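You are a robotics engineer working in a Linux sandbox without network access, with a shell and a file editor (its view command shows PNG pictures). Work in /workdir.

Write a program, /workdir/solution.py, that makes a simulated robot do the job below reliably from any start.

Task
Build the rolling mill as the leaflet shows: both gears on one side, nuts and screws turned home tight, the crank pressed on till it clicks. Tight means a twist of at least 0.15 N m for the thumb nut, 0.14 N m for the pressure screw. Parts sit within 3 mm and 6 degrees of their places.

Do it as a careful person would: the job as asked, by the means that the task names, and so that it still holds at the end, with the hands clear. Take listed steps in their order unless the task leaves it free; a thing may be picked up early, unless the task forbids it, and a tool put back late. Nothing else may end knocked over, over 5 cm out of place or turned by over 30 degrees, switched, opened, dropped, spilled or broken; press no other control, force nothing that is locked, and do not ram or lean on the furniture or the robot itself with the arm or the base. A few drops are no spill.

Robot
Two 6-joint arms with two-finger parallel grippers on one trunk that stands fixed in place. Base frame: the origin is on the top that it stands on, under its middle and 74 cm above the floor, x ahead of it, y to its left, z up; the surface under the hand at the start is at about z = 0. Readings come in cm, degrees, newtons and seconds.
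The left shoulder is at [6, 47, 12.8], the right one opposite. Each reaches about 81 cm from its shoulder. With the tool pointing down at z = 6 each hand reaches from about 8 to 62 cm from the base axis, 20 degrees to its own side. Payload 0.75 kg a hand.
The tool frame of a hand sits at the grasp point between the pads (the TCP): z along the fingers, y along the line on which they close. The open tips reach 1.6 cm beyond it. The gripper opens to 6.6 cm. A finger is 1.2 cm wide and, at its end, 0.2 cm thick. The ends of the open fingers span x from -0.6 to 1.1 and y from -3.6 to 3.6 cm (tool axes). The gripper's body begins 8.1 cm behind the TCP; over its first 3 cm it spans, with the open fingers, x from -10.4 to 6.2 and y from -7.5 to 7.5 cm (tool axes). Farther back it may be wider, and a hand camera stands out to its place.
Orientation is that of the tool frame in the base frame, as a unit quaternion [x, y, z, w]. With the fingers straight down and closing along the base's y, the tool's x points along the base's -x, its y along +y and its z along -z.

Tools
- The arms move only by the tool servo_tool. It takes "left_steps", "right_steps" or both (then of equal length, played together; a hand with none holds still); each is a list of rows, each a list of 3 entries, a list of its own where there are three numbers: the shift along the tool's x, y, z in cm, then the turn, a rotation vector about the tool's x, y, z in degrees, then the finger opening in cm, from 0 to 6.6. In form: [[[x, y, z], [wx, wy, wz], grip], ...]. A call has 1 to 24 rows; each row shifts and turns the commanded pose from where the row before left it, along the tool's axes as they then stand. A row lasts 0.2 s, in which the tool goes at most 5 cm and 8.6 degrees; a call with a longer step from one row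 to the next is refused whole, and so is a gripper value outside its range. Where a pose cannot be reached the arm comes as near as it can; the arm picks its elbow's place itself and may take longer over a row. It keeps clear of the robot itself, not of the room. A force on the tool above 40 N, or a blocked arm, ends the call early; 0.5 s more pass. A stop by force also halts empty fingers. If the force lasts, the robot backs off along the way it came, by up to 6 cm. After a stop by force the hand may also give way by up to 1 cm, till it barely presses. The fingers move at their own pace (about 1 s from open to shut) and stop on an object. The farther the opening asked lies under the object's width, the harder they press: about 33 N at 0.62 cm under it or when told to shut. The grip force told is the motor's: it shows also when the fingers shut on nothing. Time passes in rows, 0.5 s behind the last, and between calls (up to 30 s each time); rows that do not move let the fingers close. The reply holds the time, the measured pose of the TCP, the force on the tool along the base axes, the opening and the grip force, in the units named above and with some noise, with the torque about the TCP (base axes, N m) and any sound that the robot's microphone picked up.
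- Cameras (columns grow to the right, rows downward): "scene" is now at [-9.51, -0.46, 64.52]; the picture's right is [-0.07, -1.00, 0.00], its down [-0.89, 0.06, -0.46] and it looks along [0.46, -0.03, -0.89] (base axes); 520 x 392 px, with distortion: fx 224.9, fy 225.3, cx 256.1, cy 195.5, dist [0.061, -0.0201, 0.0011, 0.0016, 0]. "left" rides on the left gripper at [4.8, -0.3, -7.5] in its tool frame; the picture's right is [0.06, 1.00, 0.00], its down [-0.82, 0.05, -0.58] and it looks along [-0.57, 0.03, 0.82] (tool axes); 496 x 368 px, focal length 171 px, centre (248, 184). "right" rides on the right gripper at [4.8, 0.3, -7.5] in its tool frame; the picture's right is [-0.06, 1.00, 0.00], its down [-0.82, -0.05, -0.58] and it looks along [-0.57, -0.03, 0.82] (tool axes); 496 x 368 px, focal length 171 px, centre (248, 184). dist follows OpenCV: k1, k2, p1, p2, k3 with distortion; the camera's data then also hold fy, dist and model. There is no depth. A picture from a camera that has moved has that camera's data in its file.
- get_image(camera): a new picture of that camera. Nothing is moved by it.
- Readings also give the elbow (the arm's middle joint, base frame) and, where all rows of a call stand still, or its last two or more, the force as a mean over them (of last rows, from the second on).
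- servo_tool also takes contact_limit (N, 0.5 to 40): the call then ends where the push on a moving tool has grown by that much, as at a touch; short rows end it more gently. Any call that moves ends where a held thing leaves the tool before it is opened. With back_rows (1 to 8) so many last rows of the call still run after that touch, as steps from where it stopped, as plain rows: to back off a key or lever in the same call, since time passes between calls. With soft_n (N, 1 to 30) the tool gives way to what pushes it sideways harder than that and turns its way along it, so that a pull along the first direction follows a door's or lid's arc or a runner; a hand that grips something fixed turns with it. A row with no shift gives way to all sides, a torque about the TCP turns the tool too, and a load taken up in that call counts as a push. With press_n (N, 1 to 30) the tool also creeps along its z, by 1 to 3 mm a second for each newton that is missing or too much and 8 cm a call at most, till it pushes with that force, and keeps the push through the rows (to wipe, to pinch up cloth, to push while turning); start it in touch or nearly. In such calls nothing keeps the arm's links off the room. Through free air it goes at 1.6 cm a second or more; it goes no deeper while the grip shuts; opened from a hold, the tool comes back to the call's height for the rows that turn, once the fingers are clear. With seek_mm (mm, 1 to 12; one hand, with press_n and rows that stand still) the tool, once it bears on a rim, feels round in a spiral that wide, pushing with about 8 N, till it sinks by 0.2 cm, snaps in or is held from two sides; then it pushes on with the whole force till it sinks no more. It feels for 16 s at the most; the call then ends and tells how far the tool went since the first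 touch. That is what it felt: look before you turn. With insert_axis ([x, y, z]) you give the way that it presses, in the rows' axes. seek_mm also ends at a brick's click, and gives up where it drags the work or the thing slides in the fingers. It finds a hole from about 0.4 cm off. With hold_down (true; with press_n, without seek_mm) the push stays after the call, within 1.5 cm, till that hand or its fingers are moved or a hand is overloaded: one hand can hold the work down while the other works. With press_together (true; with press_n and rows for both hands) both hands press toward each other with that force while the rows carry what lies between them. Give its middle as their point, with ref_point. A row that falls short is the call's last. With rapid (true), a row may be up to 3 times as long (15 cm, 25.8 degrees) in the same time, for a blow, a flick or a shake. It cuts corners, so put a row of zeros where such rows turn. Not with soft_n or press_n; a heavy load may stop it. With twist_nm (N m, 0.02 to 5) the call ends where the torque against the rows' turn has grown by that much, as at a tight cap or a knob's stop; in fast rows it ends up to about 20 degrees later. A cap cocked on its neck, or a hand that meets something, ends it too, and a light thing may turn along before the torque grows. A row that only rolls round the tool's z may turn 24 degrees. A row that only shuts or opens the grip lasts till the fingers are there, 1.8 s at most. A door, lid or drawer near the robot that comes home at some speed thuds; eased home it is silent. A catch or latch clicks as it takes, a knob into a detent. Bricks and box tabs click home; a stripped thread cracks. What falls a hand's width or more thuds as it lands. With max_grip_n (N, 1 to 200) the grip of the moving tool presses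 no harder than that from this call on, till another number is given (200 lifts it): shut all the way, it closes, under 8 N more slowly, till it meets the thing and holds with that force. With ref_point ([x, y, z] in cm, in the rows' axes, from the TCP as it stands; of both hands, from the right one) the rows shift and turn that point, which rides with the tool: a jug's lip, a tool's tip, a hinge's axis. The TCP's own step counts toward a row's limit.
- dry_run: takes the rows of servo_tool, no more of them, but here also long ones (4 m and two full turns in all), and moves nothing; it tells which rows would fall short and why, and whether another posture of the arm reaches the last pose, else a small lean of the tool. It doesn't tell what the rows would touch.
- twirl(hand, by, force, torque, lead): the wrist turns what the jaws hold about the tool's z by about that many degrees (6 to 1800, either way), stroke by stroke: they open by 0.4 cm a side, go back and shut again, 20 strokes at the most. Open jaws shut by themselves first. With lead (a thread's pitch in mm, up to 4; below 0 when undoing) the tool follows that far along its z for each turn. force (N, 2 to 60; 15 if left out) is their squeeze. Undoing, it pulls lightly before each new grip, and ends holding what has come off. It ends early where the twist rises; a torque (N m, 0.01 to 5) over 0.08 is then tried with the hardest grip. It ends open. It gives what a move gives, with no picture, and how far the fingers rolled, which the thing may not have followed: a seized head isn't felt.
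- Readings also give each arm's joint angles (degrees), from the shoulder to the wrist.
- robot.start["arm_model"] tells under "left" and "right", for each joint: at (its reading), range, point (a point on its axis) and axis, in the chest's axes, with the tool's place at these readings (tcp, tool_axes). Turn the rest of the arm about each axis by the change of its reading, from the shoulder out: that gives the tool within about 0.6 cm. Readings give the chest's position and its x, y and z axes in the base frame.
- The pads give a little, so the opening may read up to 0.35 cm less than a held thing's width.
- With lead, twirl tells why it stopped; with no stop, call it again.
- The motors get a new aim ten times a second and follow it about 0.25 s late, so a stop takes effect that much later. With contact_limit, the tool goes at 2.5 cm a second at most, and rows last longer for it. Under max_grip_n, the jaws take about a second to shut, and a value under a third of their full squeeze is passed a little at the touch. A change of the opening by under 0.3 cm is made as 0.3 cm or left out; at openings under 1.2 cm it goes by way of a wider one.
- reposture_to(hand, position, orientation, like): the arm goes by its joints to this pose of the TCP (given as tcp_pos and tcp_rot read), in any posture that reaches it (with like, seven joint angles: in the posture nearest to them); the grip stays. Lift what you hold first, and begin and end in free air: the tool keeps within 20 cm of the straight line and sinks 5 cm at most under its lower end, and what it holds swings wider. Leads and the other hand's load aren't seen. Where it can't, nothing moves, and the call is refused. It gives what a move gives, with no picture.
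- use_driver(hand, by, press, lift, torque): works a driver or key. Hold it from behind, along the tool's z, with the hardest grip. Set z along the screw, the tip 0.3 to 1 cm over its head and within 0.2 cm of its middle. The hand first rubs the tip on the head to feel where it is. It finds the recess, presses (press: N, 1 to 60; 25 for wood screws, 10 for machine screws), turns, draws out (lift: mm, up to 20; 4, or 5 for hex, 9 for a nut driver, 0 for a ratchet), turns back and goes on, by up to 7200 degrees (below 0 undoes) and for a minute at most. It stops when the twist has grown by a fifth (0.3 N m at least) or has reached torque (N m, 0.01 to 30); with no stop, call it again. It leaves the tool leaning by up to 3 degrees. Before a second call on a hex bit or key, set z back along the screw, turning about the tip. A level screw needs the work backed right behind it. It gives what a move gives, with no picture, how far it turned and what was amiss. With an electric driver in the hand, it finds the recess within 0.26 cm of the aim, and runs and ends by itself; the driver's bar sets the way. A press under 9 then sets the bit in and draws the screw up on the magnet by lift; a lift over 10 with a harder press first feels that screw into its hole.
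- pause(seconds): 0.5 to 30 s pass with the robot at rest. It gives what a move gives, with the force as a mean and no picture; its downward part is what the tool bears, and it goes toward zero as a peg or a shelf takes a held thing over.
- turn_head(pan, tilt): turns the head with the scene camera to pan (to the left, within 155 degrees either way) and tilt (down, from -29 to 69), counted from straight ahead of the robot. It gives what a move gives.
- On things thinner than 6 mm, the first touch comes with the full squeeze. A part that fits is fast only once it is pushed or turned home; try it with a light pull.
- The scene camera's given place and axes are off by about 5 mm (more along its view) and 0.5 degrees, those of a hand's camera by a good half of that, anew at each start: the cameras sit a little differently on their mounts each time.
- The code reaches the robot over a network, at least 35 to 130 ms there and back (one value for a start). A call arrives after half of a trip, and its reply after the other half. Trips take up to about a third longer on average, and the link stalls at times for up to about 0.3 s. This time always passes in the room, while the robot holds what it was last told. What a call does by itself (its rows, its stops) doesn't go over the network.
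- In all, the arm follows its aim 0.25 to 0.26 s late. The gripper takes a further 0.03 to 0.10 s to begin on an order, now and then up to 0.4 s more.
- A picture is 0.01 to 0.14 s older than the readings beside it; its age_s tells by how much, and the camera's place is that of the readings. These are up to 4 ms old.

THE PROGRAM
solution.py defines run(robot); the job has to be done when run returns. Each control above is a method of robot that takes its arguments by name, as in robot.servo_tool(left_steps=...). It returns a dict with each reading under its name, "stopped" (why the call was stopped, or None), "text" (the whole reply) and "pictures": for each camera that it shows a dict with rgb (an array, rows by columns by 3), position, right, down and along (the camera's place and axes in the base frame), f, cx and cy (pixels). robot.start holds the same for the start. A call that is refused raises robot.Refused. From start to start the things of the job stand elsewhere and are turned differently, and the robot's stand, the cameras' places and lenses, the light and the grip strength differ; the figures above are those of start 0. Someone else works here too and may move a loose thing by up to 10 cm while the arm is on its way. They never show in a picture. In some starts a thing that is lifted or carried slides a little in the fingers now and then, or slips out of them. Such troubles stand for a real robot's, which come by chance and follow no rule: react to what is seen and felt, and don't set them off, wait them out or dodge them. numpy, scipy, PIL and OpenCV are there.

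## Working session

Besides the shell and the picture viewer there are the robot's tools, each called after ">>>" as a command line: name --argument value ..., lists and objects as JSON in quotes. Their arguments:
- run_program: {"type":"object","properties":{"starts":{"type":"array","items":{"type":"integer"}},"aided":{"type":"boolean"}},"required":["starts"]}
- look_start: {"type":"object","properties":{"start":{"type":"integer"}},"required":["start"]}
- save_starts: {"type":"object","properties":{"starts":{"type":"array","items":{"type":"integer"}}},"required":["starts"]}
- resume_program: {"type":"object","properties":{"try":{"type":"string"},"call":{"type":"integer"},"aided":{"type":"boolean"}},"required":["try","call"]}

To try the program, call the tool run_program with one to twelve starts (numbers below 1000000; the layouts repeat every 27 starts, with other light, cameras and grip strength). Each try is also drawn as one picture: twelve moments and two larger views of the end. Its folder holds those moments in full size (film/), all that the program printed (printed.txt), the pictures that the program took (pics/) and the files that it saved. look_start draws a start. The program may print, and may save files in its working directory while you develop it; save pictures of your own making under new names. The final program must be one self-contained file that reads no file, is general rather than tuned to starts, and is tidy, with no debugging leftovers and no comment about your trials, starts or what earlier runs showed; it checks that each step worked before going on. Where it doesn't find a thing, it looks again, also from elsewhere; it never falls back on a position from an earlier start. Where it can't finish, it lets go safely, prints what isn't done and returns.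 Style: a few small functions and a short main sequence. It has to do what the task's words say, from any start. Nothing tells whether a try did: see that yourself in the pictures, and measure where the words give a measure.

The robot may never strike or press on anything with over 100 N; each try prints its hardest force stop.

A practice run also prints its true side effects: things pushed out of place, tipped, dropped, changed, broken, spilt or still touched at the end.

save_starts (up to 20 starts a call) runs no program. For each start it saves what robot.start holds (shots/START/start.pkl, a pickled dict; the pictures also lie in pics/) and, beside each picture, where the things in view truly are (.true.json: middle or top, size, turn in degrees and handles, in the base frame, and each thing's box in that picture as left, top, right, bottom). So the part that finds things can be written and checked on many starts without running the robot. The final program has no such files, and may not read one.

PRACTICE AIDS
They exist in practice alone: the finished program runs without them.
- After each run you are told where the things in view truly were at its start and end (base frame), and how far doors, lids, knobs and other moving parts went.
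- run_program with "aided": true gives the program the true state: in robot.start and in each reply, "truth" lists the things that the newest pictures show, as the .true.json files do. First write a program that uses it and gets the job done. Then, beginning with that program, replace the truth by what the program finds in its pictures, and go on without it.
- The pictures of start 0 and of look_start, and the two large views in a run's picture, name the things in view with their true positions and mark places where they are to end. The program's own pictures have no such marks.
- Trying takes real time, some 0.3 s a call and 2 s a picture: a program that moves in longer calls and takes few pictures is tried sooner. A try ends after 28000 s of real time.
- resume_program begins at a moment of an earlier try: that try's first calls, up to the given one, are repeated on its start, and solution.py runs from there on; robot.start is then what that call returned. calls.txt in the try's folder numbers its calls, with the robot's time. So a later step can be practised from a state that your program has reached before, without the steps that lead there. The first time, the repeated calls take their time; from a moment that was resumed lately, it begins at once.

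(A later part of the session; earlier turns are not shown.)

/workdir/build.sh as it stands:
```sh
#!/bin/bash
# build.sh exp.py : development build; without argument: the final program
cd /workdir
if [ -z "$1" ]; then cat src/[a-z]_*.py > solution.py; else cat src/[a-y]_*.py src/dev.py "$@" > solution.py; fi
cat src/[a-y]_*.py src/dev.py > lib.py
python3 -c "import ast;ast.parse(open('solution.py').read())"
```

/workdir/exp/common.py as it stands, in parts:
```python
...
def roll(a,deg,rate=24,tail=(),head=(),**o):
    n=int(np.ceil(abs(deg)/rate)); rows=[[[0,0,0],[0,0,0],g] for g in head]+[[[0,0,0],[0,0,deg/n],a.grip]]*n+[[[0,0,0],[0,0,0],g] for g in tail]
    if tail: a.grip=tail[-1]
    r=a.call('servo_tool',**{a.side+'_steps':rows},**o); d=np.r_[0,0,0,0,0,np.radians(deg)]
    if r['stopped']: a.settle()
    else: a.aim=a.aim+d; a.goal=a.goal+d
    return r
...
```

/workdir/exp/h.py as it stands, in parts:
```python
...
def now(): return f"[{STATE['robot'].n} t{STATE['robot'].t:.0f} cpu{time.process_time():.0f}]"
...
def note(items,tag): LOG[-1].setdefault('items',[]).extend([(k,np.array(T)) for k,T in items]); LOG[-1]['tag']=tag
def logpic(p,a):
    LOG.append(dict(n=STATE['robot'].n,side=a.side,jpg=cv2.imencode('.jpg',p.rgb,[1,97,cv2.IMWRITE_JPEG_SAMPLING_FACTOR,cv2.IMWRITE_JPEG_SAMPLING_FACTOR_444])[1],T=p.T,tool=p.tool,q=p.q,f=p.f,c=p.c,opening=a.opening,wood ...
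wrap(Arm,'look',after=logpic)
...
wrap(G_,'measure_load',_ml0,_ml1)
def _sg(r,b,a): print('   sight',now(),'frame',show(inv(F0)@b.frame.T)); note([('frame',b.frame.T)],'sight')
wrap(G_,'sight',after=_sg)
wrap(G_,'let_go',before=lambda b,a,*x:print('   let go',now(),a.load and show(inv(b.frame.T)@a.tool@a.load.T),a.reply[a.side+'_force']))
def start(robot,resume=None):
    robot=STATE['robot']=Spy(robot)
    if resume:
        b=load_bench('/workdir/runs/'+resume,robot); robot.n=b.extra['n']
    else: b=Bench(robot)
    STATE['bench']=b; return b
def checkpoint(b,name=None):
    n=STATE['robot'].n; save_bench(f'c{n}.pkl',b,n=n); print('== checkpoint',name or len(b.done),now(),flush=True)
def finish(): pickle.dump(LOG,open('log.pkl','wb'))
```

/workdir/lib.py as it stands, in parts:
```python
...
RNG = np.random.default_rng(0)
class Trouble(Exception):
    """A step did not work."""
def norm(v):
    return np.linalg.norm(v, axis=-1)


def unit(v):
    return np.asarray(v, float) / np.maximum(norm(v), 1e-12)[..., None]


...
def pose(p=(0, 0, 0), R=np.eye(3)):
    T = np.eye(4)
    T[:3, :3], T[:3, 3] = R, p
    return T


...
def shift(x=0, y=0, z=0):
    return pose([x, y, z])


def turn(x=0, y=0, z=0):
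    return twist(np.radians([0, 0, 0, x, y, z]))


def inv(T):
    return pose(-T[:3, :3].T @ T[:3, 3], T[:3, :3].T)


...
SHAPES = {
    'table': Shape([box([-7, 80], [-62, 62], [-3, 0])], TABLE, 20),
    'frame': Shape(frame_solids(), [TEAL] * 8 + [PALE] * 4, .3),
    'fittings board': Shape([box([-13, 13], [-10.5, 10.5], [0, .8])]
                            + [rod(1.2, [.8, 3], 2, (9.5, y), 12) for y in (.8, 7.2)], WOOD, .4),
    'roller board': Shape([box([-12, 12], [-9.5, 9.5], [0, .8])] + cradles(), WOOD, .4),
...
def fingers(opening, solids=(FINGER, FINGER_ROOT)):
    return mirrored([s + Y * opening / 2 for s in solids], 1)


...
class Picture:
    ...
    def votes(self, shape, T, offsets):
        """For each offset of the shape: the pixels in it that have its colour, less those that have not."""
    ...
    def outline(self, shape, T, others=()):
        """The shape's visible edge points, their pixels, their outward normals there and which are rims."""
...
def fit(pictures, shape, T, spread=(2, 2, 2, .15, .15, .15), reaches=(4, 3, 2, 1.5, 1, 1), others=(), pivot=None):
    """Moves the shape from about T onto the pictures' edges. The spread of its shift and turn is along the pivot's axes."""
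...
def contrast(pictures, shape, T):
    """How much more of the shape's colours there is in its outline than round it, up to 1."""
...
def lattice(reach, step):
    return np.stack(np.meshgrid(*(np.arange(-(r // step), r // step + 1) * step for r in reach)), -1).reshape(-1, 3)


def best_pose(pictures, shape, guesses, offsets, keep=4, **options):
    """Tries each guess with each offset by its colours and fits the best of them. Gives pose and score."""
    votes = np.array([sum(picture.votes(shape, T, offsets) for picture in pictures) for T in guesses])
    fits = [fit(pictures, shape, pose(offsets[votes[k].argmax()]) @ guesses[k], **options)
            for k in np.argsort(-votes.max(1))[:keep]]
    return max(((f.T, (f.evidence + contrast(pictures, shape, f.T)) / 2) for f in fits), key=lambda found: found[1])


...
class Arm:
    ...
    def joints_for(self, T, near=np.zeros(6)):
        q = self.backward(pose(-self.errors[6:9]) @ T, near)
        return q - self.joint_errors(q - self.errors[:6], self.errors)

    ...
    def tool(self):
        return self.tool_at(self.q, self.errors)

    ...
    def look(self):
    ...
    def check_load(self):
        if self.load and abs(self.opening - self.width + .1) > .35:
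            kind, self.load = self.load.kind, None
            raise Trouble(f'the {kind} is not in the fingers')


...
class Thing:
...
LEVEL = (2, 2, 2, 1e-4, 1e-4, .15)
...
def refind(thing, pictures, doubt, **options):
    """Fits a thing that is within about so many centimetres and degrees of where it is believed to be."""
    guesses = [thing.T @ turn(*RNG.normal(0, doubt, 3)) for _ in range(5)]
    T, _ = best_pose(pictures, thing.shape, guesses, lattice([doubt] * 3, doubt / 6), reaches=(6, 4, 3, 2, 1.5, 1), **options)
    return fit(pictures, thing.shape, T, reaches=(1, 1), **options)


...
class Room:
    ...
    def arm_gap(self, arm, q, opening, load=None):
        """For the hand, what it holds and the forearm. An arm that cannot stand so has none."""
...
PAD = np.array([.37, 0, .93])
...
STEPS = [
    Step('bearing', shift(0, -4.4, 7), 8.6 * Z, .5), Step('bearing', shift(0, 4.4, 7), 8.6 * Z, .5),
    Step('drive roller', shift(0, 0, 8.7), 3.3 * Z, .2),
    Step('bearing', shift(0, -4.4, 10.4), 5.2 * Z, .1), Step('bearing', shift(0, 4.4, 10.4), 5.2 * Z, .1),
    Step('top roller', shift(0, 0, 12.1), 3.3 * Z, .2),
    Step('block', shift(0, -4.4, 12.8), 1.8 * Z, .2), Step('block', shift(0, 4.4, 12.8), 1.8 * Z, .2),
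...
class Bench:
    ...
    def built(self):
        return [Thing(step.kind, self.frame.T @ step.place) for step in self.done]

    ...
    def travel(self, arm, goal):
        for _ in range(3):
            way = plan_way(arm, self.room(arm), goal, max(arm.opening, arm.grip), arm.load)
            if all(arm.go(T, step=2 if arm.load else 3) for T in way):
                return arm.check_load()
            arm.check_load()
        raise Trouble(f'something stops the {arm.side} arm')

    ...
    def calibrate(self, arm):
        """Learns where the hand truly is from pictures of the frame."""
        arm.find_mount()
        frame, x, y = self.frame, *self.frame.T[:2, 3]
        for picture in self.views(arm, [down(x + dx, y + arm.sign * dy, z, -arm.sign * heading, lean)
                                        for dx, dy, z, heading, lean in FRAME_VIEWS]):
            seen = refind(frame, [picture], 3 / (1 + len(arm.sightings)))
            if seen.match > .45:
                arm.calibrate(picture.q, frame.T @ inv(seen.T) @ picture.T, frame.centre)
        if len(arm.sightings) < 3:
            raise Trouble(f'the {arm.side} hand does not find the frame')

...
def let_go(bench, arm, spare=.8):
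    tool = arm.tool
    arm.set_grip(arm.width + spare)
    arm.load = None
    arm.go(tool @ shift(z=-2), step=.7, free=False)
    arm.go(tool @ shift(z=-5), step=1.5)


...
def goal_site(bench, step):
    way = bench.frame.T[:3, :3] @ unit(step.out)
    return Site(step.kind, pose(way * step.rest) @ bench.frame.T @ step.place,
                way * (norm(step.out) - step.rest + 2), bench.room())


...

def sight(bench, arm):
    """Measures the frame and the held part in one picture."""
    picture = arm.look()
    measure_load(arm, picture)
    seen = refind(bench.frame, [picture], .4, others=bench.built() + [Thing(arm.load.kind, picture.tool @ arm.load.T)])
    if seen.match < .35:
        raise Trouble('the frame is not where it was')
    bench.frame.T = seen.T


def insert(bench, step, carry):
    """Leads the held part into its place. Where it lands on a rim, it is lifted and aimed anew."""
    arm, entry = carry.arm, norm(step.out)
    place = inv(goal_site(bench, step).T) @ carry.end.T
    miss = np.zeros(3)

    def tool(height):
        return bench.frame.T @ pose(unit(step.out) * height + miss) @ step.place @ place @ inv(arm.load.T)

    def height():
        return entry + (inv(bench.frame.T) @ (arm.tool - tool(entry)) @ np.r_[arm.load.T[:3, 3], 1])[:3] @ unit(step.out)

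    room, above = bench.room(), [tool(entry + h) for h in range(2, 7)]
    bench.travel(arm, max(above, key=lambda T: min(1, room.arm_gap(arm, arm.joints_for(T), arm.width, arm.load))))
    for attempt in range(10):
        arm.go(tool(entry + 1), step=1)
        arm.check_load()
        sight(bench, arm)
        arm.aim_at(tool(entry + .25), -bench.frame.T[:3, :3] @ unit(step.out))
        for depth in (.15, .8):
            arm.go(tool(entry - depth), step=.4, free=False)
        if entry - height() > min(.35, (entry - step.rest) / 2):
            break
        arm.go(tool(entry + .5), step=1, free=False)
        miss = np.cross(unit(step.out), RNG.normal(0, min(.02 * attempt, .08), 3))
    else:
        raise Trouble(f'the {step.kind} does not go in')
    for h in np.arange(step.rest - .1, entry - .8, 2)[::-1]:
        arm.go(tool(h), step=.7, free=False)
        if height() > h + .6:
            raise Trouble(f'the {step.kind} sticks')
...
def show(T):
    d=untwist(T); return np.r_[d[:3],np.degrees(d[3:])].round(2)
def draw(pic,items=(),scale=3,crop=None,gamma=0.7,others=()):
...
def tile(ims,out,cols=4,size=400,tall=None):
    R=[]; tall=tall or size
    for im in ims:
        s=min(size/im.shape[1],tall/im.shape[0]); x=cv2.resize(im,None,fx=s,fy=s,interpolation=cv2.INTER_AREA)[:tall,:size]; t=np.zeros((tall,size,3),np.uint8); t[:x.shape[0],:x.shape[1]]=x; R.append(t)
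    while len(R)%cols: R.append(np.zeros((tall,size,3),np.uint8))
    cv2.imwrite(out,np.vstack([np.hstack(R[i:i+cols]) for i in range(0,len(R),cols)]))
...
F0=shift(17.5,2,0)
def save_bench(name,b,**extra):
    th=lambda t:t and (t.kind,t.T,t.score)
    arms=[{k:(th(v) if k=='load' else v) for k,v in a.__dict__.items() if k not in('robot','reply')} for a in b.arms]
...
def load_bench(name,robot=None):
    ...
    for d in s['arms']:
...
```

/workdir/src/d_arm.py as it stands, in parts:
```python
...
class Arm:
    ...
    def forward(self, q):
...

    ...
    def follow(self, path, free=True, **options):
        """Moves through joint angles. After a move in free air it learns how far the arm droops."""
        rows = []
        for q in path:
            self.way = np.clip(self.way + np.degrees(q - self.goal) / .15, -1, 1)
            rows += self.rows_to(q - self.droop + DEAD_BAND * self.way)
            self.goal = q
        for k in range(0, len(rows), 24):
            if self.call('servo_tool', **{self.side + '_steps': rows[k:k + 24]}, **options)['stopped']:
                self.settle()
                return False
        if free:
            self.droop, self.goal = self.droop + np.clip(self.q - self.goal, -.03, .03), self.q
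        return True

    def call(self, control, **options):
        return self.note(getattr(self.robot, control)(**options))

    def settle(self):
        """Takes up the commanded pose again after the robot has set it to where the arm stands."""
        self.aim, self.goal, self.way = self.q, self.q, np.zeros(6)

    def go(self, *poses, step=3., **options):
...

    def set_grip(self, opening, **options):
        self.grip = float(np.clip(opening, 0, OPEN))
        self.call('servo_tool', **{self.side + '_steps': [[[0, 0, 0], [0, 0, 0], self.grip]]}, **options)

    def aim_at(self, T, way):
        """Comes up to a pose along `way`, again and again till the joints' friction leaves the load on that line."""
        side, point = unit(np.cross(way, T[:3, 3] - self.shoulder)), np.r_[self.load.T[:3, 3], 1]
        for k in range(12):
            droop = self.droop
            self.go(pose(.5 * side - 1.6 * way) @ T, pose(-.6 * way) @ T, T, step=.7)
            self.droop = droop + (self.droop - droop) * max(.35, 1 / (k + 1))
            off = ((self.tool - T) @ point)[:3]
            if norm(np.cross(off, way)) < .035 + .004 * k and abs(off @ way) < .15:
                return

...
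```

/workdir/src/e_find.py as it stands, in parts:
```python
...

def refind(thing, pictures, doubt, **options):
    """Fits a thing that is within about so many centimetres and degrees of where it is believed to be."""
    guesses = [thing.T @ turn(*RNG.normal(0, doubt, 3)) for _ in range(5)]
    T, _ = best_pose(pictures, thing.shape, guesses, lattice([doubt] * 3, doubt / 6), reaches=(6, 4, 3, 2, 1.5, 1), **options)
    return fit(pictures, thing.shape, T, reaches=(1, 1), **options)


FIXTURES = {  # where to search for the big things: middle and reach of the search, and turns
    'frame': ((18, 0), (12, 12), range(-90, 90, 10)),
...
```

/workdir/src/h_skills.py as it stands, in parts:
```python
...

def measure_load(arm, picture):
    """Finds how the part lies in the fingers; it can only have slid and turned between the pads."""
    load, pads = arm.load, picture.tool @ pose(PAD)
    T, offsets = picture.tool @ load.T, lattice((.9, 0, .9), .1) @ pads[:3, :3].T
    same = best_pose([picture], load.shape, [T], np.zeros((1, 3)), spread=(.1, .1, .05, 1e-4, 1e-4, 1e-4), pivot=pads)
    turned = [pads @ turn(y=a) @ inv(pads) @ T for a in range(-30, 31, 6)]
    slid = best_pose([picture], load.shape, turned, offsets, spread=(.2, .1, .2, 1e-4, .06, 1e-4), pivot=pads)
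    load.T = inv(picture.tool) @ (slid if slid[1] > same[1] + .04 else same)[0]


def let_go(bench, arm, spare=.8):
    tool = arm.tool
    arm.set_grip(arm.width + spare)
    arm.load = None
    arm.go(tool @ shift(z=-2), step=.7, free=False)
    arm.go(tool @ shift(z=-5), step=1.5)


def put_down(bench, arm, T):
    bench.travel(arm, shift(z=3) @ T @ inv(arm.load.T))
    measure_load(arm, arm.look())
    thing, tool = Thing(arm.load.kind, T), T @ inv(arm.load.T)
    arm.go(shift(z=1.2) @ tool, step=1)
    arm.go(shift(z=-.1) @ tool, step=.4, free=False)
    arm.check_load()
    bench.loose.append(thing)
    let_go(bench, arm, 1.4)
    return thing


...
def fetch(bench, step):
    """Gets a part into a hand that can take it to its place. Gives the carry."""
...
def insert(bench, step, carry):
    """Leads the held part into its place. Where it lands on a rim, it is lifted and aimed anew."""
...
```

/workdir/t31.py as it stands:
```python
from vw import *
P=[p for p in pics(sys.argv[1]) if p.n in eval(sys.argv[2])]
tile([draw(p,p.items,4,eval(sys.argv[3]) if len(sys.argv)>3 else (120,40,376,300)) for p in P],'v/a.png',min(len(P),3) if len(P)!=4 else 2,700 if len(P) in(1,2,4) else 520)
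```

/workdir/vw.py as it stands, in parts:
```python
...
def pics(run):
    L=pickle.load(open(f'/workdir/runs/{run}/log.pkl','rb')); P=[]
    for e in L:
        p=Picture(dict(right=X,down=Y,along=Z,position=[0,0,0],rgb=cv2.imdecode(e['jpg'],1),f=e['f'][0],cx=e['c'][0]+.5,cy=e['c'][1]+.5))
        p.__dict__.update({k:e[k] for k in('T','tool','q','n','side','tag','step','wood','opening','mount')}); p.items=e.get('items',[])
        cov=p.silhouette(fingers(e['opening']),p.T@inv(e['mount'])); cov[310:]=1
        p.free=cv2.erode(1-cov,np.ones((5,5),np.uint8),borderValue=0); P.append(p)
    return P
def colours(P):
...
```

```bash
cd /workdir; grep -v "examined\|picked" runs/021_start2/printed.txt | head -62 | cut -c1-170 | sed 's/ cpu[0-9]*//'; export OMP_NUM_THREADS=1 OPENBLAS_NUM_THREADS=1;  python3 t31.py 021_start2 "[397,456,460]"
```

```text
  pick [126 t263] right bearing lean 20>20 cost 1.4 to [31.5 10.5  0. ]
   load [137 t280] moved [ 0.02 -0.1  -0.04 -0.   -0.    0.  ] est [  2.77 -12.81   6.29] tilt 0.3 TRUE [2.9, -12.9, 6.3] 0 93.0
   load [148 t302] moved [ 0.01 -0.01 -0.01  0.   -0.    0.  ] est [31.39 10.23  3.85] tilt 0.8 TRUE [31.6, 10.2, 4.2] 1 -174.0
   let go [150 t305] [ 14.02   8.64   0.51   0.75   0.15 -84.49] [-0.5, 0.4, 0.8]
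  pick [162 t330] left bearing lean 0>0 cost 0.1 to [17.42  6.42  7.47]
   load [172 t346] moved [ 0.14  0.03  0.1  -0.    0.    0.  ] est [31.59 10.42  5.11] tilt 1.2 TRUE [31.6, 10.4, 5.3] 1 -173.0
   load [176 t354] moved [-0.01 -0.01  0.04 -0.   -0.    0.  ] est [17.62  6.42 18.62] tilt 0.8 TRUE [17.6, 6.4, 18.7] 1 -89.0
   sight [176 t354] frame [-0.04  0.05  0.01  0.14 -0.02  0.08]
   aimed [179 t359] [-0.01  0.02 -0.12]
   let go [185 t366] [ 0.03  4.37  7.41  0.14  0.28 -0.55] [-1.0, 0.1, 1.2]
== checkpoint 2 [188 t369]
  pick [198 t389] left drive roller lean 0>0 cost 0.7 to [17.46  2.02  8.91]
   load [207 t404] moved [ 0.04 -0.06  0.04  0.   -0.   -0.  ] est [ 2.75 25.9   6.79] tilt 0.7 TRUE [2.9, 25.9, 6.8] 90 140.0
   load [213 t414] moved [ 0.02  0.    0.02  0.   -0.   -0.  ] est [17.6   1.88 13.06] tilt 0.5 TRUE [17.6, 1.9, 13.1] 90 106.0
   sight [213 t414] frame [-0.05  0.04 -0.02 -0.08 -0.07  0.07]
   aimed [225 t437] [-0.05 -0.03  0.22]
   let go [229 t441] [ 0.07 -0.06  8.93 -0.09 -0.18 -0.06] [0.5, -1.3, 0.1]
== checkpoint 3 [232 t444]
  pick [240 t460] right bearing lean 0>0 cost 0.3 to [17.44 -2.35 10.49]
   load [249 t470] moved [ 0.11 -0.07  0.08 -0.    0.   -0.  ] est [  4.6  -23.21   6.66] tilt 0.6 TRUE [4.6, -23.2, 6.6] 1 -90.0
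   load [253 t478] moved [ 0. -0. -0. -0.  0. -0.] est [17.6  -2.26 17.98] tilt 0.8 TRUE [17.6, -2.2, 18.0] 1 90.0
   sight [253 t478] frame [-0.06 -0.01 -0.02 -0.09 -0.05 -0.1 ]
   aimed [255 t482] [ 0.01 -0.03  0.12]
   let go [260 t488] [-0.02 -4.37 10.5   0.4  -0.25 -0.01] [0.0, 0.3, 1.0]
== checkpoint 4 [263 t491]
  pick [275 t511] right bearing lean 20>20 cost 1.6 to [31.5 10.5  0. ]
   ! [282 t526] servo_tool None right hand out of reach, approached as far as the arm can: row 3 (row 3: the arm would meet the robot's body; short by 0.6 cm and 0.
   load [286 t529] moved [-0.02 -0.05 -0.07 -0.   -0.   -0.  ] est [  5.57 -32.96   5.97] tilt 1.1 TRUE [5.6, -32.9, 5.9] 1 96.0
   load [293 t543] moved [ 0.02 -0.02 -0.4  -0.   -0.76 -0.  ] est [31.44 10.82  5.11] tilt 0.5 TRUE [31.7, 10.7, 5.5] 3 5.0
   let go [295 t546] [ 13.91   8.46  -0.27  -0.36   0.51 -85.21] [-2.3, -2.2, 0.4]
  pick [307 t570] left bearing lean 0>0 cost 0.1 to [17.44  6.41 10.47]
   load [317 t587] moved [0.04 0.05 0.03 0.   0.   0.  ] est [31.47 10.48  5.15] tilt 0.6 TRUE [31.5, 10.4, 5.2] 1 5.0
   load [321 t594] moved [-0.   -0.01 -0.    0.    0.    0.  ] est [17.35  6.26 18.66] tilt 0.6 TRUE [17.4, 6.2, 18.7] 1 90.0
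   sight [321 t594] frame [-0.05  0.01 -0.02  0.06 -0.04  0.09]
   aimed [330 t611] [-0.03 -0.03  0.04]
   let go [335 t616] [ 0.05  4.43 10.55  0.23  0.27 -0.24] [0.4, 0.5, 0.6]
== checkpoint 5 [338 t620]
  pick [346 t633] left top roller lean 0>0 cost 0.2 to [17.44  1.99 12.28]
   load [355 t644] moved [-0.04 -0.05 -0.05 -0.   -0.   -0.  ] est [ 9.4  26.    6.88] tilt 179.5 TRUE [9.5, 26.0, 6.9] 90 44.0
   load [361 t654] moved [ 0.01  0.01 -0.01 -0.    0.   -0.  ] est [17.37  2.65 16.37] tilt 179.6 TRUE [17.4, 2.7, 16.4] 90 -9.0
   sight [361 t654] frame [-0.05  0.04 -0.02 -0.04 -0.1  -0.02]
   aimed [368 t668] [ 0.02 -0.03  0.13]
   let go [372 t672] [  0.06  -0.07  12.66  -0.01 179.8   -0.38] [0.0, -0.4, 0.6]
== checkpoint 6 [375 t675]
  pick [384 t694] right block lean 0>0 cost 0.4 to [17.42 -2.35 12.98]
   load [393 t707] moved [-0.04 -0.08 -0.01 -0.   -0.    0.  ] est [ 11.84 -22.98   5.9 ] tilt 0.8 TRUE [11.8, -23.0, 5.9] 1 -90.0
   load [397 t713] moved [ 0.   -0.01 -0.01 -0.   -0.    0.  ] est [17.38 -2.31 16.48] tilt 0.8 TRUE [17.4, -2.3, 16.6] 1 -90.0
   sight [397 t713] frame [-0.08 -0.04 -0.01 -0.02 -0.09 -0.06]
   aimed [405 t728] [0.   0.02 0.07]
   let go [408 t731] [ 0.04 -4.4  12.97 -0.16 -0.05  0.03] [-0.1, 0.3, 1.7]
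== checkpoint 7 [411 t734]
  pick [419 t754] right block lean 10>10 cost 1.1 to [31.5  1.5  0. ]
   load [429 t777] moved [-0.11  0.07 -0.04 -0.   -0.    0.  ] est [ 11.78 -29.8    6.03] tilt 0.5 TRUE [11.9, -29.7, 6.0] 0 -90.0
   load [433 t784] moved [-0.01  0.01 -0.03  0.    0.    0.  ] est [31.59  1.48  4.26] tilt 0.1 TRUE [31.7, 1.4, 4.4] 0 172.0
   let go [435 t787] [ 13.91  -0.48   0.13   0.31   0.21 -97.33] [0.1, 0.4, 1.3]
  pick [446 t808] left block lean 0>0 cost 0.4 to [17.4   6.37 12.99]
   load [456 t825] moved [ 0.16  0.06  0.09 -0.   -0.    0.  ] est [31.26  1.34  4.29] tilt 0.9 TRUE [31.3, 1.4, 4.6] 1 173.0
   load [460 t834] moved [-0.93  0.09  0.88 -0.   11.47 -0.  ] est [16.7   6.35 17.63] tilt 11.4 TRUE [17.4, 6.2, 16.7] 2 -90.0
   TROUBLE in sight [460 t834] the frame is not where it was
== checkpoint end [460 t834]
Traceback (most recent call last):
```

View /workdir/v/a.png

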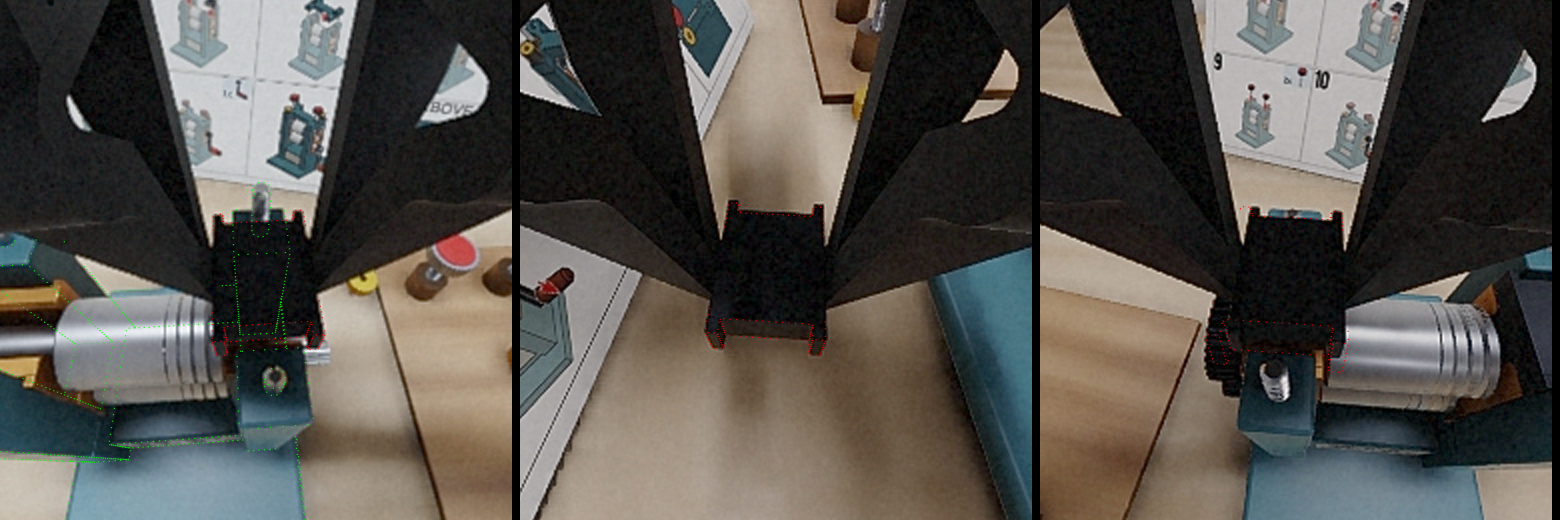

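```bash
cd /workdir; export OMP_NUM_THREADS=1 OPENBLAS_NUM_THREADS=1; cat > t33.py <<'EOF'
from vw import *
P=[p for p in pics('021_start2') if p.tag in('load','sight')]; colours(P); last=None
for p in P:
    k,T=p.items[0]; sh=SHAPES[k]; G=inv(p.tool)@T
    if last is not None and last[0]==(p.step,p.side):
        T=p.tool@last[1]; pads=p.tool@pose(PAD); offsets=lattice((.9,0,.9),.1)@pads[:3,:3].T
        same=best_pose([p],sh,[T],np.zeros((1,3)),spread=(.1,.1,.05,1e-4,1e-4,1e-4),pivot=pads)
        slid=best_pose([p],sh,[pads@turn(y=a)@inv(pads)@T for a in range(-30,31,6)],offsets,spread=(.2,.1,.2,1e-4,.06,1e-4),pivot=pads)
        o=''
        for F,s in (same,slid):
            f=fit([p],sh,F,[1e-4]*6,(1,)); o+=' | %.2f m%.2f e%.2f c%.2f v%d'%(s,f.match,f.evidence,contrast([p],sh,F),p.votes(sh,F,np.zeros((1,3)))[0])
        if p.tag=='sight' or p.n==460:
            oth=[Thing(s.kind,F0@s.place) for s in STEPS[:p.step]]+[Thing(k,same[0])]; f=refind(Thing('frame',F0),[p],.4,others=oth); o+=' frame %.2f %s %d'%(f.match,show(inv(F0)@f.T),len(p.outline(SHAPES['frame'],F0,oth)[0]))
        print(p.n,k,show(inv(pads)@slid[0]@inv(T)@pads)[[0,2,4]],o)
    last=((p.step,p.side),G)
EOF
python3 t33.py
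```

```text
148 bearing [-0.02  0.03  0.13]  | 0.47 m0.75 e0.27 c0.67 v1053 | 0.46 m0.78 e0.27 c0.67 v1056
176 bearing [  0.08  -0.6  -19.47]  | 0.36 m0.77 e0.36 c0.37 v-1188 | 0.25 m0.48 e0.11 c0.40 v-787 frame 0.81 [-0.04  0.04  0.01  0.14 -0.02  0.08] 564
213 drive roller [ 0.32 -0.32  2.15]  | 0.32 m0.50 e0.28 c0.36 v-507 | 0.26 m0.52 e0.20 c0.31 v-423 frame 0.66 [-0.05  0.01 -0.02 -0.21 -0.06  0.06] 326
253 bearing [ -0.23   0.16 -13.2 ]  | 0.35 m0.76 e0.37 c0.34 v-1259 | 0.27 m0.56 e0.15 c0.41 v-485 frame 0.82 [-0.06 -0.01 -0.02 -0.09 -0.05 -0.11] 540
293 bearing [-0.11  0.37 -0.72]  | 0.44 m0.52 e0.21 c0.67 v941 | 0.50 m0.80 e0.30 c0.70 v1085
321 bearing [-0.06 -0.03 -6.96]  | 0.36 m0.78 e0.32 c0.40 v-894 | 0.31 m0.67 e0.17 c0.45 v-388 frame 0.85 [-0.05  0.01 -0.02  0.06 -0.04  0.09] 521
361 top roller [ 0.08 -0.   -2.06]  | 0.40 m0.63 e0.30 c0.50 v2866 | 0.41 m0.65 e0.32 c0.49 v2794 frame 0.79 [-0.05  0.05 -0.02 -0.01 -0.11 -0.01] 272
397 block [-0.05  0.14 -1.23]  | 0.45 m0.78 e0.32 c0.59 v2270 | 0.45 m0.65 e0.31 c0.60 v2288 frame 0.75 [-0.09 -0.04  0.   -0.02 -0.09 -0.06] 499
433 block [ 0.06 -1.1  27.86]  | 0.58 m0.86 e0.35 c0.81 v1774 | 0.44 m0.47 e0.11 c0.77 v1706
460 block [ 0.63 -0.81  5.82]  | 0.37 m0.63 e0.24 c0.49 v2498 | 0.39 m0.47 e0.15 c0.63 v2844 frame 0.77 [-0.09  0.04 -0.03  0.03 -0.03  0.07] 468
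```

```bash
cd /workdir; python3 - <<'EOF'
s=open('src/h_skills.py').read()
a=s.index("def measure_load("); b=s.index("def let_go")
s=s[:a]+'''def measure_load(arm, picture):
    """Finds how the part lies in the fingers. It counts as slid or turned between the pads only on clear evidence."""
    load, pads = arm.load, picture.tool @ pose(PAD)
    T = picture.tool @ load.T
    same = fit([picture], load.shape, T, (.1, .1, .05, 1e-4, 1e-4, 1e-4), (3, 2, 1.5, 1), pivot=pads)
    slides = [pads @ shift(x, 0, z) @ turn(y=a) @ inv(pads) @ T for x, z, a in RNG.normal(0, (.3, .4, 7), (24, 3))]
    slid = max((fit([picture], load.shape, S, (.4, .1, .4, 1e-4, .1, 1e-4), (6, 4, 3, 2, 1.5, 1), pivot=pads)
                for S in slides), key=lambda f: f.match + f.evidence)
    load.T = inv(picture.tool) @ (slid if slid.match + slid.evidence > same.match + same.evidence + .2 else same).T


'''+s[b:]
s=s.replace("arm.go(shift(z=-.1) @ tool, step=.4, free=False)","arm.go(shift(z=-.2) @ tool, step=.4, free=False)")
open('src/h_skills.py','w').write(s)
s=open('src/d_arm.py').read()
s=s.replace('''    def aim_at(self''','''    def roll(self, degrees, rate=24, **options):
        """Turns the last joint alone. Tells whether it got there."""
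        count = int(abs(degrees) / rate) + 1
        self.aim, self.goal = (q + [0, 0, 0, 0, 0, np.radians(degrees)] for q in (self.aim, self.goal))
        return self.play([[[0, 0, 0], [0, 0, degrees / count], self.grip]] * count, **options)

    def aim_at(self''')
s=s.replace('''        for k in range(0, len(rows), 24):
            if self.call('servo_tool', **{self.side + '_steps': rows[k:k + 24]}, **options)['stopped']:
                self.settle()
                return False
        if free:
            self.droop, self.goal = self.droop + np.clip(self.q - self.goal, -.03, .03), self.q
        return True

    def call(self, control, **options):
        return self.note(getattr(self.robot, control)(**options))

    def settle(self):
        """Takes up the commanded pose again after the robot has set it to where the arm stands."""
        self.aim, self.goal, self.way = self.q, self.q, np.zeros(6)
''','''        arrived = self.play(rows, **options)
        if free and arrived:
            self.droop, self.goal = self.droop + np.clip(self.q - self.goal, -.03, .03), self.q
        return arrived

    def play(self, rows, **options):
        """Tells whether all rows ran. After a stop, the robot has set the commanded pose to where the arm stands."""
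        for k in range(0, len(rows), 24):
            if self.note(self.robot.servo_tool(**{self.side + '_steps': rows[k:k + 24]}, **options))['stopped']:
                self.aim, self.goal, self.way = self.q, self.q, np.zeros(6)
                return False
        return True
''')
s=s.replace("        self.call('servo_tool', **{self.side + '_steps': [[[0, 0, 0], [0, 0, 0], self.grip]]}, **options)","        self.play([[[0, 0, 0], [0, 0, 0], self.grip]], **options)")
open('src/d_arm.py','w').write(s)
s=open('exp/h.py').read()
s=s.replace("tag='',step=","tag='',truth=STATE['robot'].truth,step=")
open('exp/h.py','w').write(s)
EOF
sed -i "s/for k in('T','tool','q','n','side','tag','step','wood','opening','mount')}); /for k in('T','tool','q','n','side','tag','step','wood','opening','mount')}); p.truth=e.get('truth'); /" vw.py
cat > exp/e11.py <<'EOF'
def tq(a): return round(float(np.array(a.reply[a.side+'_moment'])@a.forward(a.q)[:3,2]),3)
def run(robot):
    b=start(robot,'021_start2/c411.pkl')
    try:
        for step in STEPS[len(b.done):10]:
            insert(b,step,fetch(b,step)); b.done.append(step); checkpoint(b)
    finally: finish(); checkpoint(b,'end')
EOF
./build.sh exp/h.py exp/e11.py
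```

```text
(no output)
```

>>> resume_program --try "021_start2" --call 411 --aided true

```text
start 2: the program crashed; ended at 834 s after 49 calls; force stops 0; side effects: mill pad1 is still touched; picture: runs/022_start2/film.png
truly, at the start (base frame, cm): bronze bearing middle [2.9, -12.8, 2.5], turned 92.0 degrees; bronze bearing middle [5.0, -23.0, 2.5], turned -90.0 degrees; bronze bearing middle [5.7, -32.9, 2.5], turned 96.0 degrees; bronze bearing middle [14.5, -13.7, 2.5], turned -52.0 degrees; pressure block middle [11.8, -23.0, 1.9], turned -90.0 degrees; pressure block middle [11.8, -29.8, 1.9], turned -90.0 degrees; drive roller middle [3.0, 25.7, 2.9], turned -84.0 degrees; top roller middle [9.6, 25.7, 2.9], turned -85.0 degrees; mill bridge middle [20.4, 31.4, 1.7], turned 37.0 degrees; thumb nut middle [24.8, -11.2, 0.7], turned 67.0 degrees; pressure screw middle [24.0, -15.8, 3.8], turned 90.0 degrees; thumb nut middle [17.9, -21.0, 1.5], turned 90.0 degrees; pressure screw middle [24.0, -22.2, 3.8], turned 90.0 degrees; mill crank middle [21.5, -29.2, 2.0], turned 0.0 degrees; mill frame middle [17.5, 2.0, 8.9], turned -90.0 degrees; rolling mill leaflet middle [45.5, -4.7, 13.3], turned -104.0 degrees
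truly, at the end (base frame, cm): bronze bearing middle [17.5, -2.4, 12.2], turned 90.0 degrees; bronze bearing middle [17.5, 6.4, 12.2], turned 90.0 degrees; bronze bearing middle [17.5, -2.4, 8.7], turned -90.0 degrees; pressure block middle [17.5, -2.4, 14.0], turned -90.0 degrees; pressure block middle [17.4, 6.3, 16.7], turned -90.0 degrees; drive roller middle [17.5, 1.8, 8.6], turned -78.0 degrees; top roller middle [17.5, 2.8, 12.0], turned -135.0 degrees; mill bridge middle [20.4, 31.4, 1.7], turned 37.0 degrees; thumb nut middle [24.8, -11.2, 0.7], turned 67.0 degrees; pressure screw middle [24.0, -15.8, 3.8], turned 90.0 degrees; thumb nut middle [17.9, -21.0, 1.5], turned 90.0 degrees; pressure screw middle [24.0, -22.2, 3.8], turned 90.0 degrees; mill crank middle [21.5, -29.2, 2.0], turned 0.0 degrees; mill frame middle [17.5, 2.0, 8.9], turned -90.0 degrees; roller board middle [11.4, 24.7, 1.6], turned -98.0 degrees; fittings board middle [14.5, -23.0, 1.5], turned -90.0 degrees
  examined [419 t754 cpu6] right block [ 11.82 -29.86   1.93] up [-0. -0.  1.] 0.59 3
  pick [419 t754 cpu10] right block lean 10>10 cost 1.1 to [31.5  1.5  0. ]
   load [429 t776 cpu10] moved [-0.1   0.08  0.03 -0.    0.    0.  ] est [ 11.81 -29.79   5.83] tilt 1.1 TRUE [11.9, -29.7, 5.9] 1 -90.0
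   picked [429 t776 cpu10] 2.6 vs plan [-0.05  0.08 -0.08 -0.   -0.23  0.  ]
   load [433 t784 cpu11] moved [ 0.07 -0.   -0.13 -0.   -0.    0.  ] est [31.36  1.54  4.15] tilt 0.2 TRUE [31.5, 1.5, 4.2] 2 173.0
   let go [435 t787 cpu11] [ 14.13  -0.57  -0.08   0.24   0.4  -97.79] [1.4, 0.9, 7.2]
  examined [446 t808 cpu13] left block [31.61  1.35  1.01] up [0.01 0.01 1.  ] 0.63 3
  pick [446 t808 cpu13] left block lean 1>0 cost 0.4 to [17.4   6.37 12.99]
   load [456 t825 cpu13] moved [ 0.11  0.04  0.05  0.   -0.   -0.  ] est [31.42  1.53  4.33] tilt 1.8 TRUE [31.5, 1.5, 4.5] 1 172.0
   picked [456 t825 cpu13] 2.64 vs plan [ 0.17  0.04  0.19  0.    0.15 -0.  ]
   load [460 t833 cpu14] moved [-0.04  0.01 -0.09  0.    0.   -0.  ] est [17.32  6.29 16.71] tilt 0.4 TRUE [17.4, 6.3, 16.7] 0 -90.0
   TROUBLE in sight [460 t833 cpu14] the frame is not where it was
== checkpoint end [460 t833 cpu14]
Traceback (most recent call last):
  File "solution.py", line 1314, in run
    insert(b,step,fetch(b,step)); b.done.append(step); checkpoint(b)
    ~~~~~~^^^^^^^^^^^^^^^^^^^^^^
  File "solution.py", line 1178, in insert
    sight(bench, arm)
    ~~~~~^^^^^^^^^^^^
  File "solution.py", line 1267, in g
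    try: r=f(*a,**k)
           ~^^^^^^^^
  File "solution.py", line 1157, in sight
    raise Trouble('the frame is not where it was')
<run_path>.Trouble: the frame is not where it was
```

```bash
cd /workdir; python3 - <<'EOF'
s=open('src/e_find.py').read()
a=s.index("def refind("); b=s.index("FIXTURES = ")
s=s[:a]+'''def refind(thing, pictures, doubt, **options):
    """Fits a thing that is within about so many centimetres and degrees of where it is believed to be."""
    guesses = [thing.T @ turn(*RNG.normal(0, doubt, 3)) for _ in range(5)]
    T, _ = best_pose(pictures, thing.shape, guesses, lattice([doubt] * 3, doubt / 6), reaches=(6, 4, 3, 2, 1.5, 1), **options)
    return max((fit(pictures, thing.shape, start, **options) for start in (T, thing.T)), key=lambda f: f.match + f.evidence)


'''+s[b:]
open('src/e_find.py','w').write(s)
EOF
./build.sh exp/h.py exp/e11.py; export OMP_NUM_THREADS=1 OPENBLAS_NUM_THREADS=1; cat > t34.py <<'EOF'
from vw import *
b=load_bench('runs/022_start2/c460.pkl'); a=b.arms[0]; p=colours(pics('022_start2')[-1:])[0]
oth=b.built()+[Thing('block',p.tool@a.load.T)]
for i in range(3): f=refind(b.frame,[p],.4,others=oth); print(f.match,f.evidence,show(inv(F0)@f.T))
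EOF
python3 t34.py
```

```text
0.7390044 0.26165536 [-0.01  0.07 -0.17  0.32 -0.07  0.47]
0.7390044 0.26165536 [-0.01  0.07 -0.17  0.32 -0.07  0.47]
0.7390044 0.26165536 [-0.01  0.07 -0.17  0.32 -0.07  0.47]
```

>>> resume_program --try "021_start2" --call 411 --aided true

```text
start 2: the program crashed; ended at 912 s after 97 calls; force stops 1, the hardest at 42 N; side effects: mill upper is still touched; mill bridge is still touched; picture: runs/023_start2/film.png
truly, at the start (base frame, cm): bronze bearing middle [2.9, -12.8, 2.5], turned 92.0 degrees; bronze bearing middle [5.0, -23.0, 2.5], turned -90.0 degrees; bronze bearing middle [5.7, -32.9, 2.5], turned 96.0 degrees; bronze bearing middle [14.5, -13.7, 2.5], turned -52.0 degrees; pressure block middle [11.8, -23.0, 1.9], turned -90.0 degrees; pressure block middle [11.8, -29.8, 1.9], turned -90.0 degrees; drive roller middle [3.0, 25.7, 2.9], turned -84.0 degrees; top roller middle [9.6, 25.7, 2.9], turned -85.0 degrees; mill bridge middle [20.4, 31.4, 1.7], turned 37.0 degrees; thumb nut middle [24.8, -11.2, 0.7], turned 67.0 degrees; pressure screw middle [24.0, -15.8, 3.8], turned 90.0 degrees; thumb nut middle [17.9, -21.0, 1.5], turned 90.0 degrees; pressure screw middle [24.0, -22.2, 3.8], turned 90.0 degrees; mill crank middle [21.5, -29.2, 2.0], turned 0.0 degrees; mill frame middle [17.5, 2.0, 8.9], turned -90.0 degrees; rolling mill leaflet middle [45.5, -4.7, 13.3], turned -104.0 degrees
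truly, at the end (base frame, cm): bronze bearing middle [17.5, -2.4, 12.2], turned 90.0 degrees; bronze bearing middle [17.5, -2.4, 8.7], turned -90.0 degrees; pressure block middle [17.5, 6.4, 14.0], turned -89.0 degrees; drive roller middle [17.5, 1.8, 8.6], turned -27.0 degrees; top roller middle [17.5, 2.8, 12.0], turned 180.0 degrees; mill bridge middle [16.9, 0.5, 16.5], turned -94.0 degrees; thumb nut middle [24.8, -11.2, 0.7], turned 67.0 degrees; pressure screw middle [24.0, -15.8, 3.8], turned 90.0 degrees; thumb nut middle [17.9, -21.0, 1.5], turned 90.0 degrees; pressure screw middle [24.0, -22.2, 3.8], turned 90.0 degrees; mill crank middle [21.5, -29.2, 2.0], turned 0.0 degrees; mill frame middle [17.5, 2.0, 8.9], turned -90.0 degrees; fittings board middle [14.5, -23.0, 1.5], turned -90.0 degrees; roller board middle [11.4, 24.7, 1.6], turned -98.0 degrees; rolling mill leaflet middle [45.5, -4.7, 13.3], turned -104.0 degrees
 cpu11] moved [ 0.01  0.   -0.02 -0.    0.    0.  ] est [31.65  1.34  4.11] tilt 0.2 TRUE [31.8, 1.2, 4.3] 0 172.0
   let go [435 t787 cpu11] [ 13.84  -0.43  -0.11   0.06   0.32 -97.15] [0.5, 1.3, 0.8]
  examined [446 t809 cpu13] left block [31.29  1.36  1.02] up [ 0. -0.  1.] 0.61 3
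  pick [446 t809 cpu13] left block lean 0>0 cost 0.4 to [17.4   6.37 12.99]
   load [456 t825 cpu13] moved [ 0.03  0.05  0.01  0.   -0.   -0.  ] est [31.15  1.56  4.34] tilt 0.8 TRUE [31.2, 1.5, 4.5] 1 173.0
   picked [456 t825 cpu13] 2.6 vs plan [ 0.09  0.05  0.1   0.   -0.14 -0.  ]
   load [460 t834 cpu14] moved [-0.    0.   -0.37  0.   -0.53 -0.  ] est [17.46  6.3  16.42] tilt 0.4 TRUE [17.5, 6.3, 16.5] 0 -90.0
   sight [460 t834 cpu14] frame [-0.02  0.07 -0.17  0.3  -0.02  0.42]
   aimed [467 t847 cpu14] [-0.02 -0.05  0.1 ]
   let go [470 t850 cpu15] [ 0.11  4.58 13.   -0.17 -0.06  0.32] [0.2, 0.2, 1.8]
== checkpoint 8 [473 t853 cpu15]
  examined [480 t868 cpu17] left bridge [20.34 31.44  1.69] up [ 0. -0.  1.] 0.74 3
  pick [480 t868 cpu17] left bridge lean 0>0 cost 0.5 to [17.48  1.99 15.46]
   load [489 t879 cpu17] moved [ 0.04 -0.01  0.07 -0.   -0.   -0.  ] est [19.96 31.66  5.62] tilt 0.5 TRUE [20.0, 31.6, 5.6] 0 37.0
   picked [489 t879 cpu17] 2.77 vs plan [ 0.04  0.1   0.03  0.29 -0.   -0.  ]
   load [493 t886 cpu18] moved [ 0.    0.    0.01 -0.   -0.   -0.  ] est [17.51  1.96 19.49] tilt 0.8 TRUE [17.6, 1.9, 19.5] 1 -91.0
   sight [493 t886 cpu18] frame [ 0.04 -0.71 -3.9   1.53 -2.    1.87]
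   aimed [505 t908 cpu18] [-0.04 -0.25 -0.05]
   ! [508 t912 cpu18] servo_tool stopped in row 3 (left hand): the force on the tool passed its limit at 42 N (the readings are from after the stop); the commanded pose is now the measured one stops so far: 1, the hardest at 42 N | stopped in row 3 (left hand): the force on the tool passed its limit at 42 N (the readings are from after the stop); the commanded pose is now the measured one
== checkpoint end [508 t912 cpu18]
Traceback (most recent call last):
  File "solution.py", line 1314, in run
    insert(b,step,fetch(b,step)); b.done.append(step); checkpoint(b)
    ~~~~~~^^^^^^^^^^^^^^^^^^^^^^
  File "solution.py", line 1191, in insert
    raise Trouble(f'the {step.kind} sticks')
<run_path>.Trouble: the bridge sticks
```

```bash
cd /workdir; export OMP_NUM_THREADS=1 OPENBLAS_NUM_THREADS=1; cat > t34.py <<'EOF'
from vw import *
ims=[]
for p in colours([p for p in pics('023_start2') if p.tag=='sight']):
    k,T=p.items[0]; oth=[Thing(s.kind,F0@s.place) for s in STEPS[:p.step]]+[Thing(k,T)]
    f=fit([p],SHAPES['frame'],F0,(.15,.15,.05,.003,.003,.01),others=oth,pivot=F0@shift(z=15)); print(p.n,f.match,f.evidence,show(inv(F0)@f.T))
    ims.append(draw(p,[('frame',f.T)],3,(60,0,436,300),.55,others=oth))
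tile(ims,'v/a.png',2,800,640)
EOF
python3 t34.py
```

```text
460 0.795655 0.26878294 [-0.08  0.03 -0.01  0.01 -0.    0.05]
493 0.9225146 0.11683813 [-0.02  0.02  0.01  0.01 -0.   -0.07]
```

View /workdir/v/a.png

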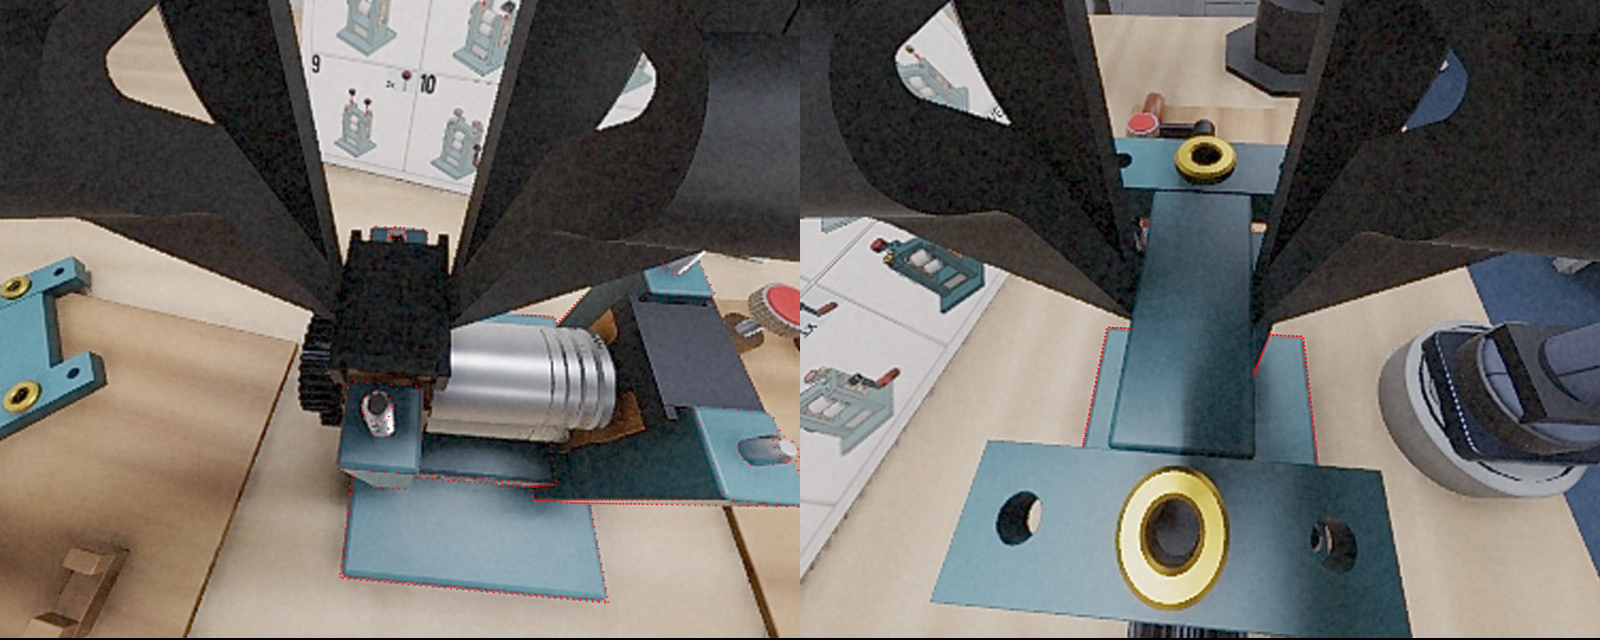

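```bash
cd /workdir; python3 - <<'EOF'
s=open('src/h_skills.py').read()
a=s.index("def sight(")
s=s[:a]+'''def sight(bench, arm):
    """Where the frame stands as this hand sees it, and how the part lies in the fingers, from one picture."""
    picture, frame = arm.look(), bench.frame
    others = bench.built()
    if arm.load:
        measure_load(arm, picture)
        others.append(Thing(arm.load.kind, picture.tool @ arm.load.T))
    same = fit([picture], frame.shape, frame.T, (.15, .15, .05, .003, .003, .01), others=others, pivot=frame.T @ shift(z=15))
    moved = refind(frame, [picture], (1, 1, 0), spread=LEVEL, others=others)
    if moved.match > max(same.match + .2, .55) and moved.evidence > same.evidence:
        frame.T, same = moved.T, moved
    if same.match < .4:
        raise Trouble('the frame is not where it was')
    return same.T


def insert(bench, step, carry):
    """Leads the held part into its place. Where it lands on a rim, it is lifted and aimed anew."""
    arm, entry, frame = carry.arm, norm(step.out), bench.frame.T
    place = step.place @ inv(goal_site(bench, step).T) @ carry.end.T
    miss = np.zeros(3)

    def tool(height):
        return frame @ pose(unit(step.out) * height + miss) @ place @ inv(arm.load.T)

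    def height():
        return ((inv(frame) @ arm.tool @ arm.load.T)[:3, 3] - place[:3, 3]) @ unit(step.out)

    room, above = bench.room(), [tool(entry + h) for h in range(2, 7)]
    bench.travel(arm, max(above, key=lambda T: min(1, room.arm_gap(arm, arm.joints_for(T), arm.width, arm.load))))
    for attempt in range(10):
        arm.go(tool(entry + 1), step=1)
        arm.check_load()
        frame = sight(bench, arm)
        arm.aim_at(tool(entry + .25), -frame[:3, :3] @ unit(step.out))
        for depth in (.15, .8):
            arm.go(tool(entry - depth), step=.4, free=False)
        if entry - height() > min(.35, (entry - step.rest) / 2):
            break
        arm.go(tool(entry + .5), step=1, free=False)
        miss = np.cross(unit(step.out), RNG.normal(0, min(.02 * attempt, .08), 3))
    else:
        raise Trouble(f'the {step.kind} does not go in')
    for h in np.arange(step.rest - .1, entry - .8, 2)[::-1]:
        arm.go(tool(h), step=.7, free=False, contact_limit=20)
        if height() > h + .6:
            raise Trouble(f'the {step.kind} sticks')
    arm.check_load()
    let_go(bench, arm)
'''
open('src/h_skills.py','w').write(s)
s=open('src/e_find.py').read()
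a=s.index("def refind("); b=s.index("FIXTURES = ")
s=s[:a]+'''def refind(thing, pictures, doubt, **options):
    """Fits a thing that is within about so many centimetres along each axis of where it is believed to be."""
    middle = pose(thing.centre)
    guesses = [middle @ turn(*RNG.normal(0, np.multiply([doubt[2], doubt[2], 3 * doubt[0]], 1))) @ inv(middle) @ thing.T for _ in range(8)]
    T, _ = best_pose(pictures, thing.shape, guesses, lattice(doubt, doubt[0] / 6), reaches=(6, 4, 3, 2, 1.5, 1), **options)
    return max((fit(pictures, thing.shape, start, **options) for start in (T, thing.T)), key=lambda f: f.match + f.evidence)


'''.replace("np.multiply([doubt[2], doubt[2], 3 * doubt[0]], 1)","[doubt[2], doubt[2], 3 * doubt[0] - 2 * doubt[2]]")+s[b:]
open('src/e_find.py','w').write(s)
s=open('src/g_bench.py').read()
s=s.replace("refind(frame, [picture], 3 / (1 + len(arm.sightings)))","refind(frame, [picture], [3 / (1 + len(arm.sightings))] * 3)")
open('src/g_bench.py','w').write(s)
s=open('exp/h.py').read()
s=s.replace("""def _sg(r,b,a): print('   sight',now(),'frame',show(inv(F0)@b.frame.T)); note([('frame',b.frame.T)],'sight')""",
"""def _sg(r,b,a):
    print('   sight',now(),'top',show(inv(F0@shift(z=15))@r@shift(z=15)),*(['FRAME MOVED',show(b.frame.T)] if r is b.frame.T else [])); note([('frame',r)],'sight'); STATE['F']=r""")
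s=s.replace("a.load and show(inv(b.frame.T)@a.tool@a.load.T)","a.load and show(inv(STATE.get('F',b.frame.T))@a.tool@a.load.T)")
open('exp/h.py','w').write(s)
EOF
sed -i "s#021_start2/c411#023_start2/c473#" exp/e11.py; ./build.sh exp/h.py exp/e11.py; python3 - <<'EOF'
from lib import *
for r,c in(('023_start2',473),('021_start2',411)):
    b=load_bench(f'runs/{r}/c{c}.pkl'); b.frame.T=shift(17.47,2.01,0); save_bench(f'runs/{r}/c{c}.pkl',b,**b.extra)
EOF
```

```text
(no output)
```

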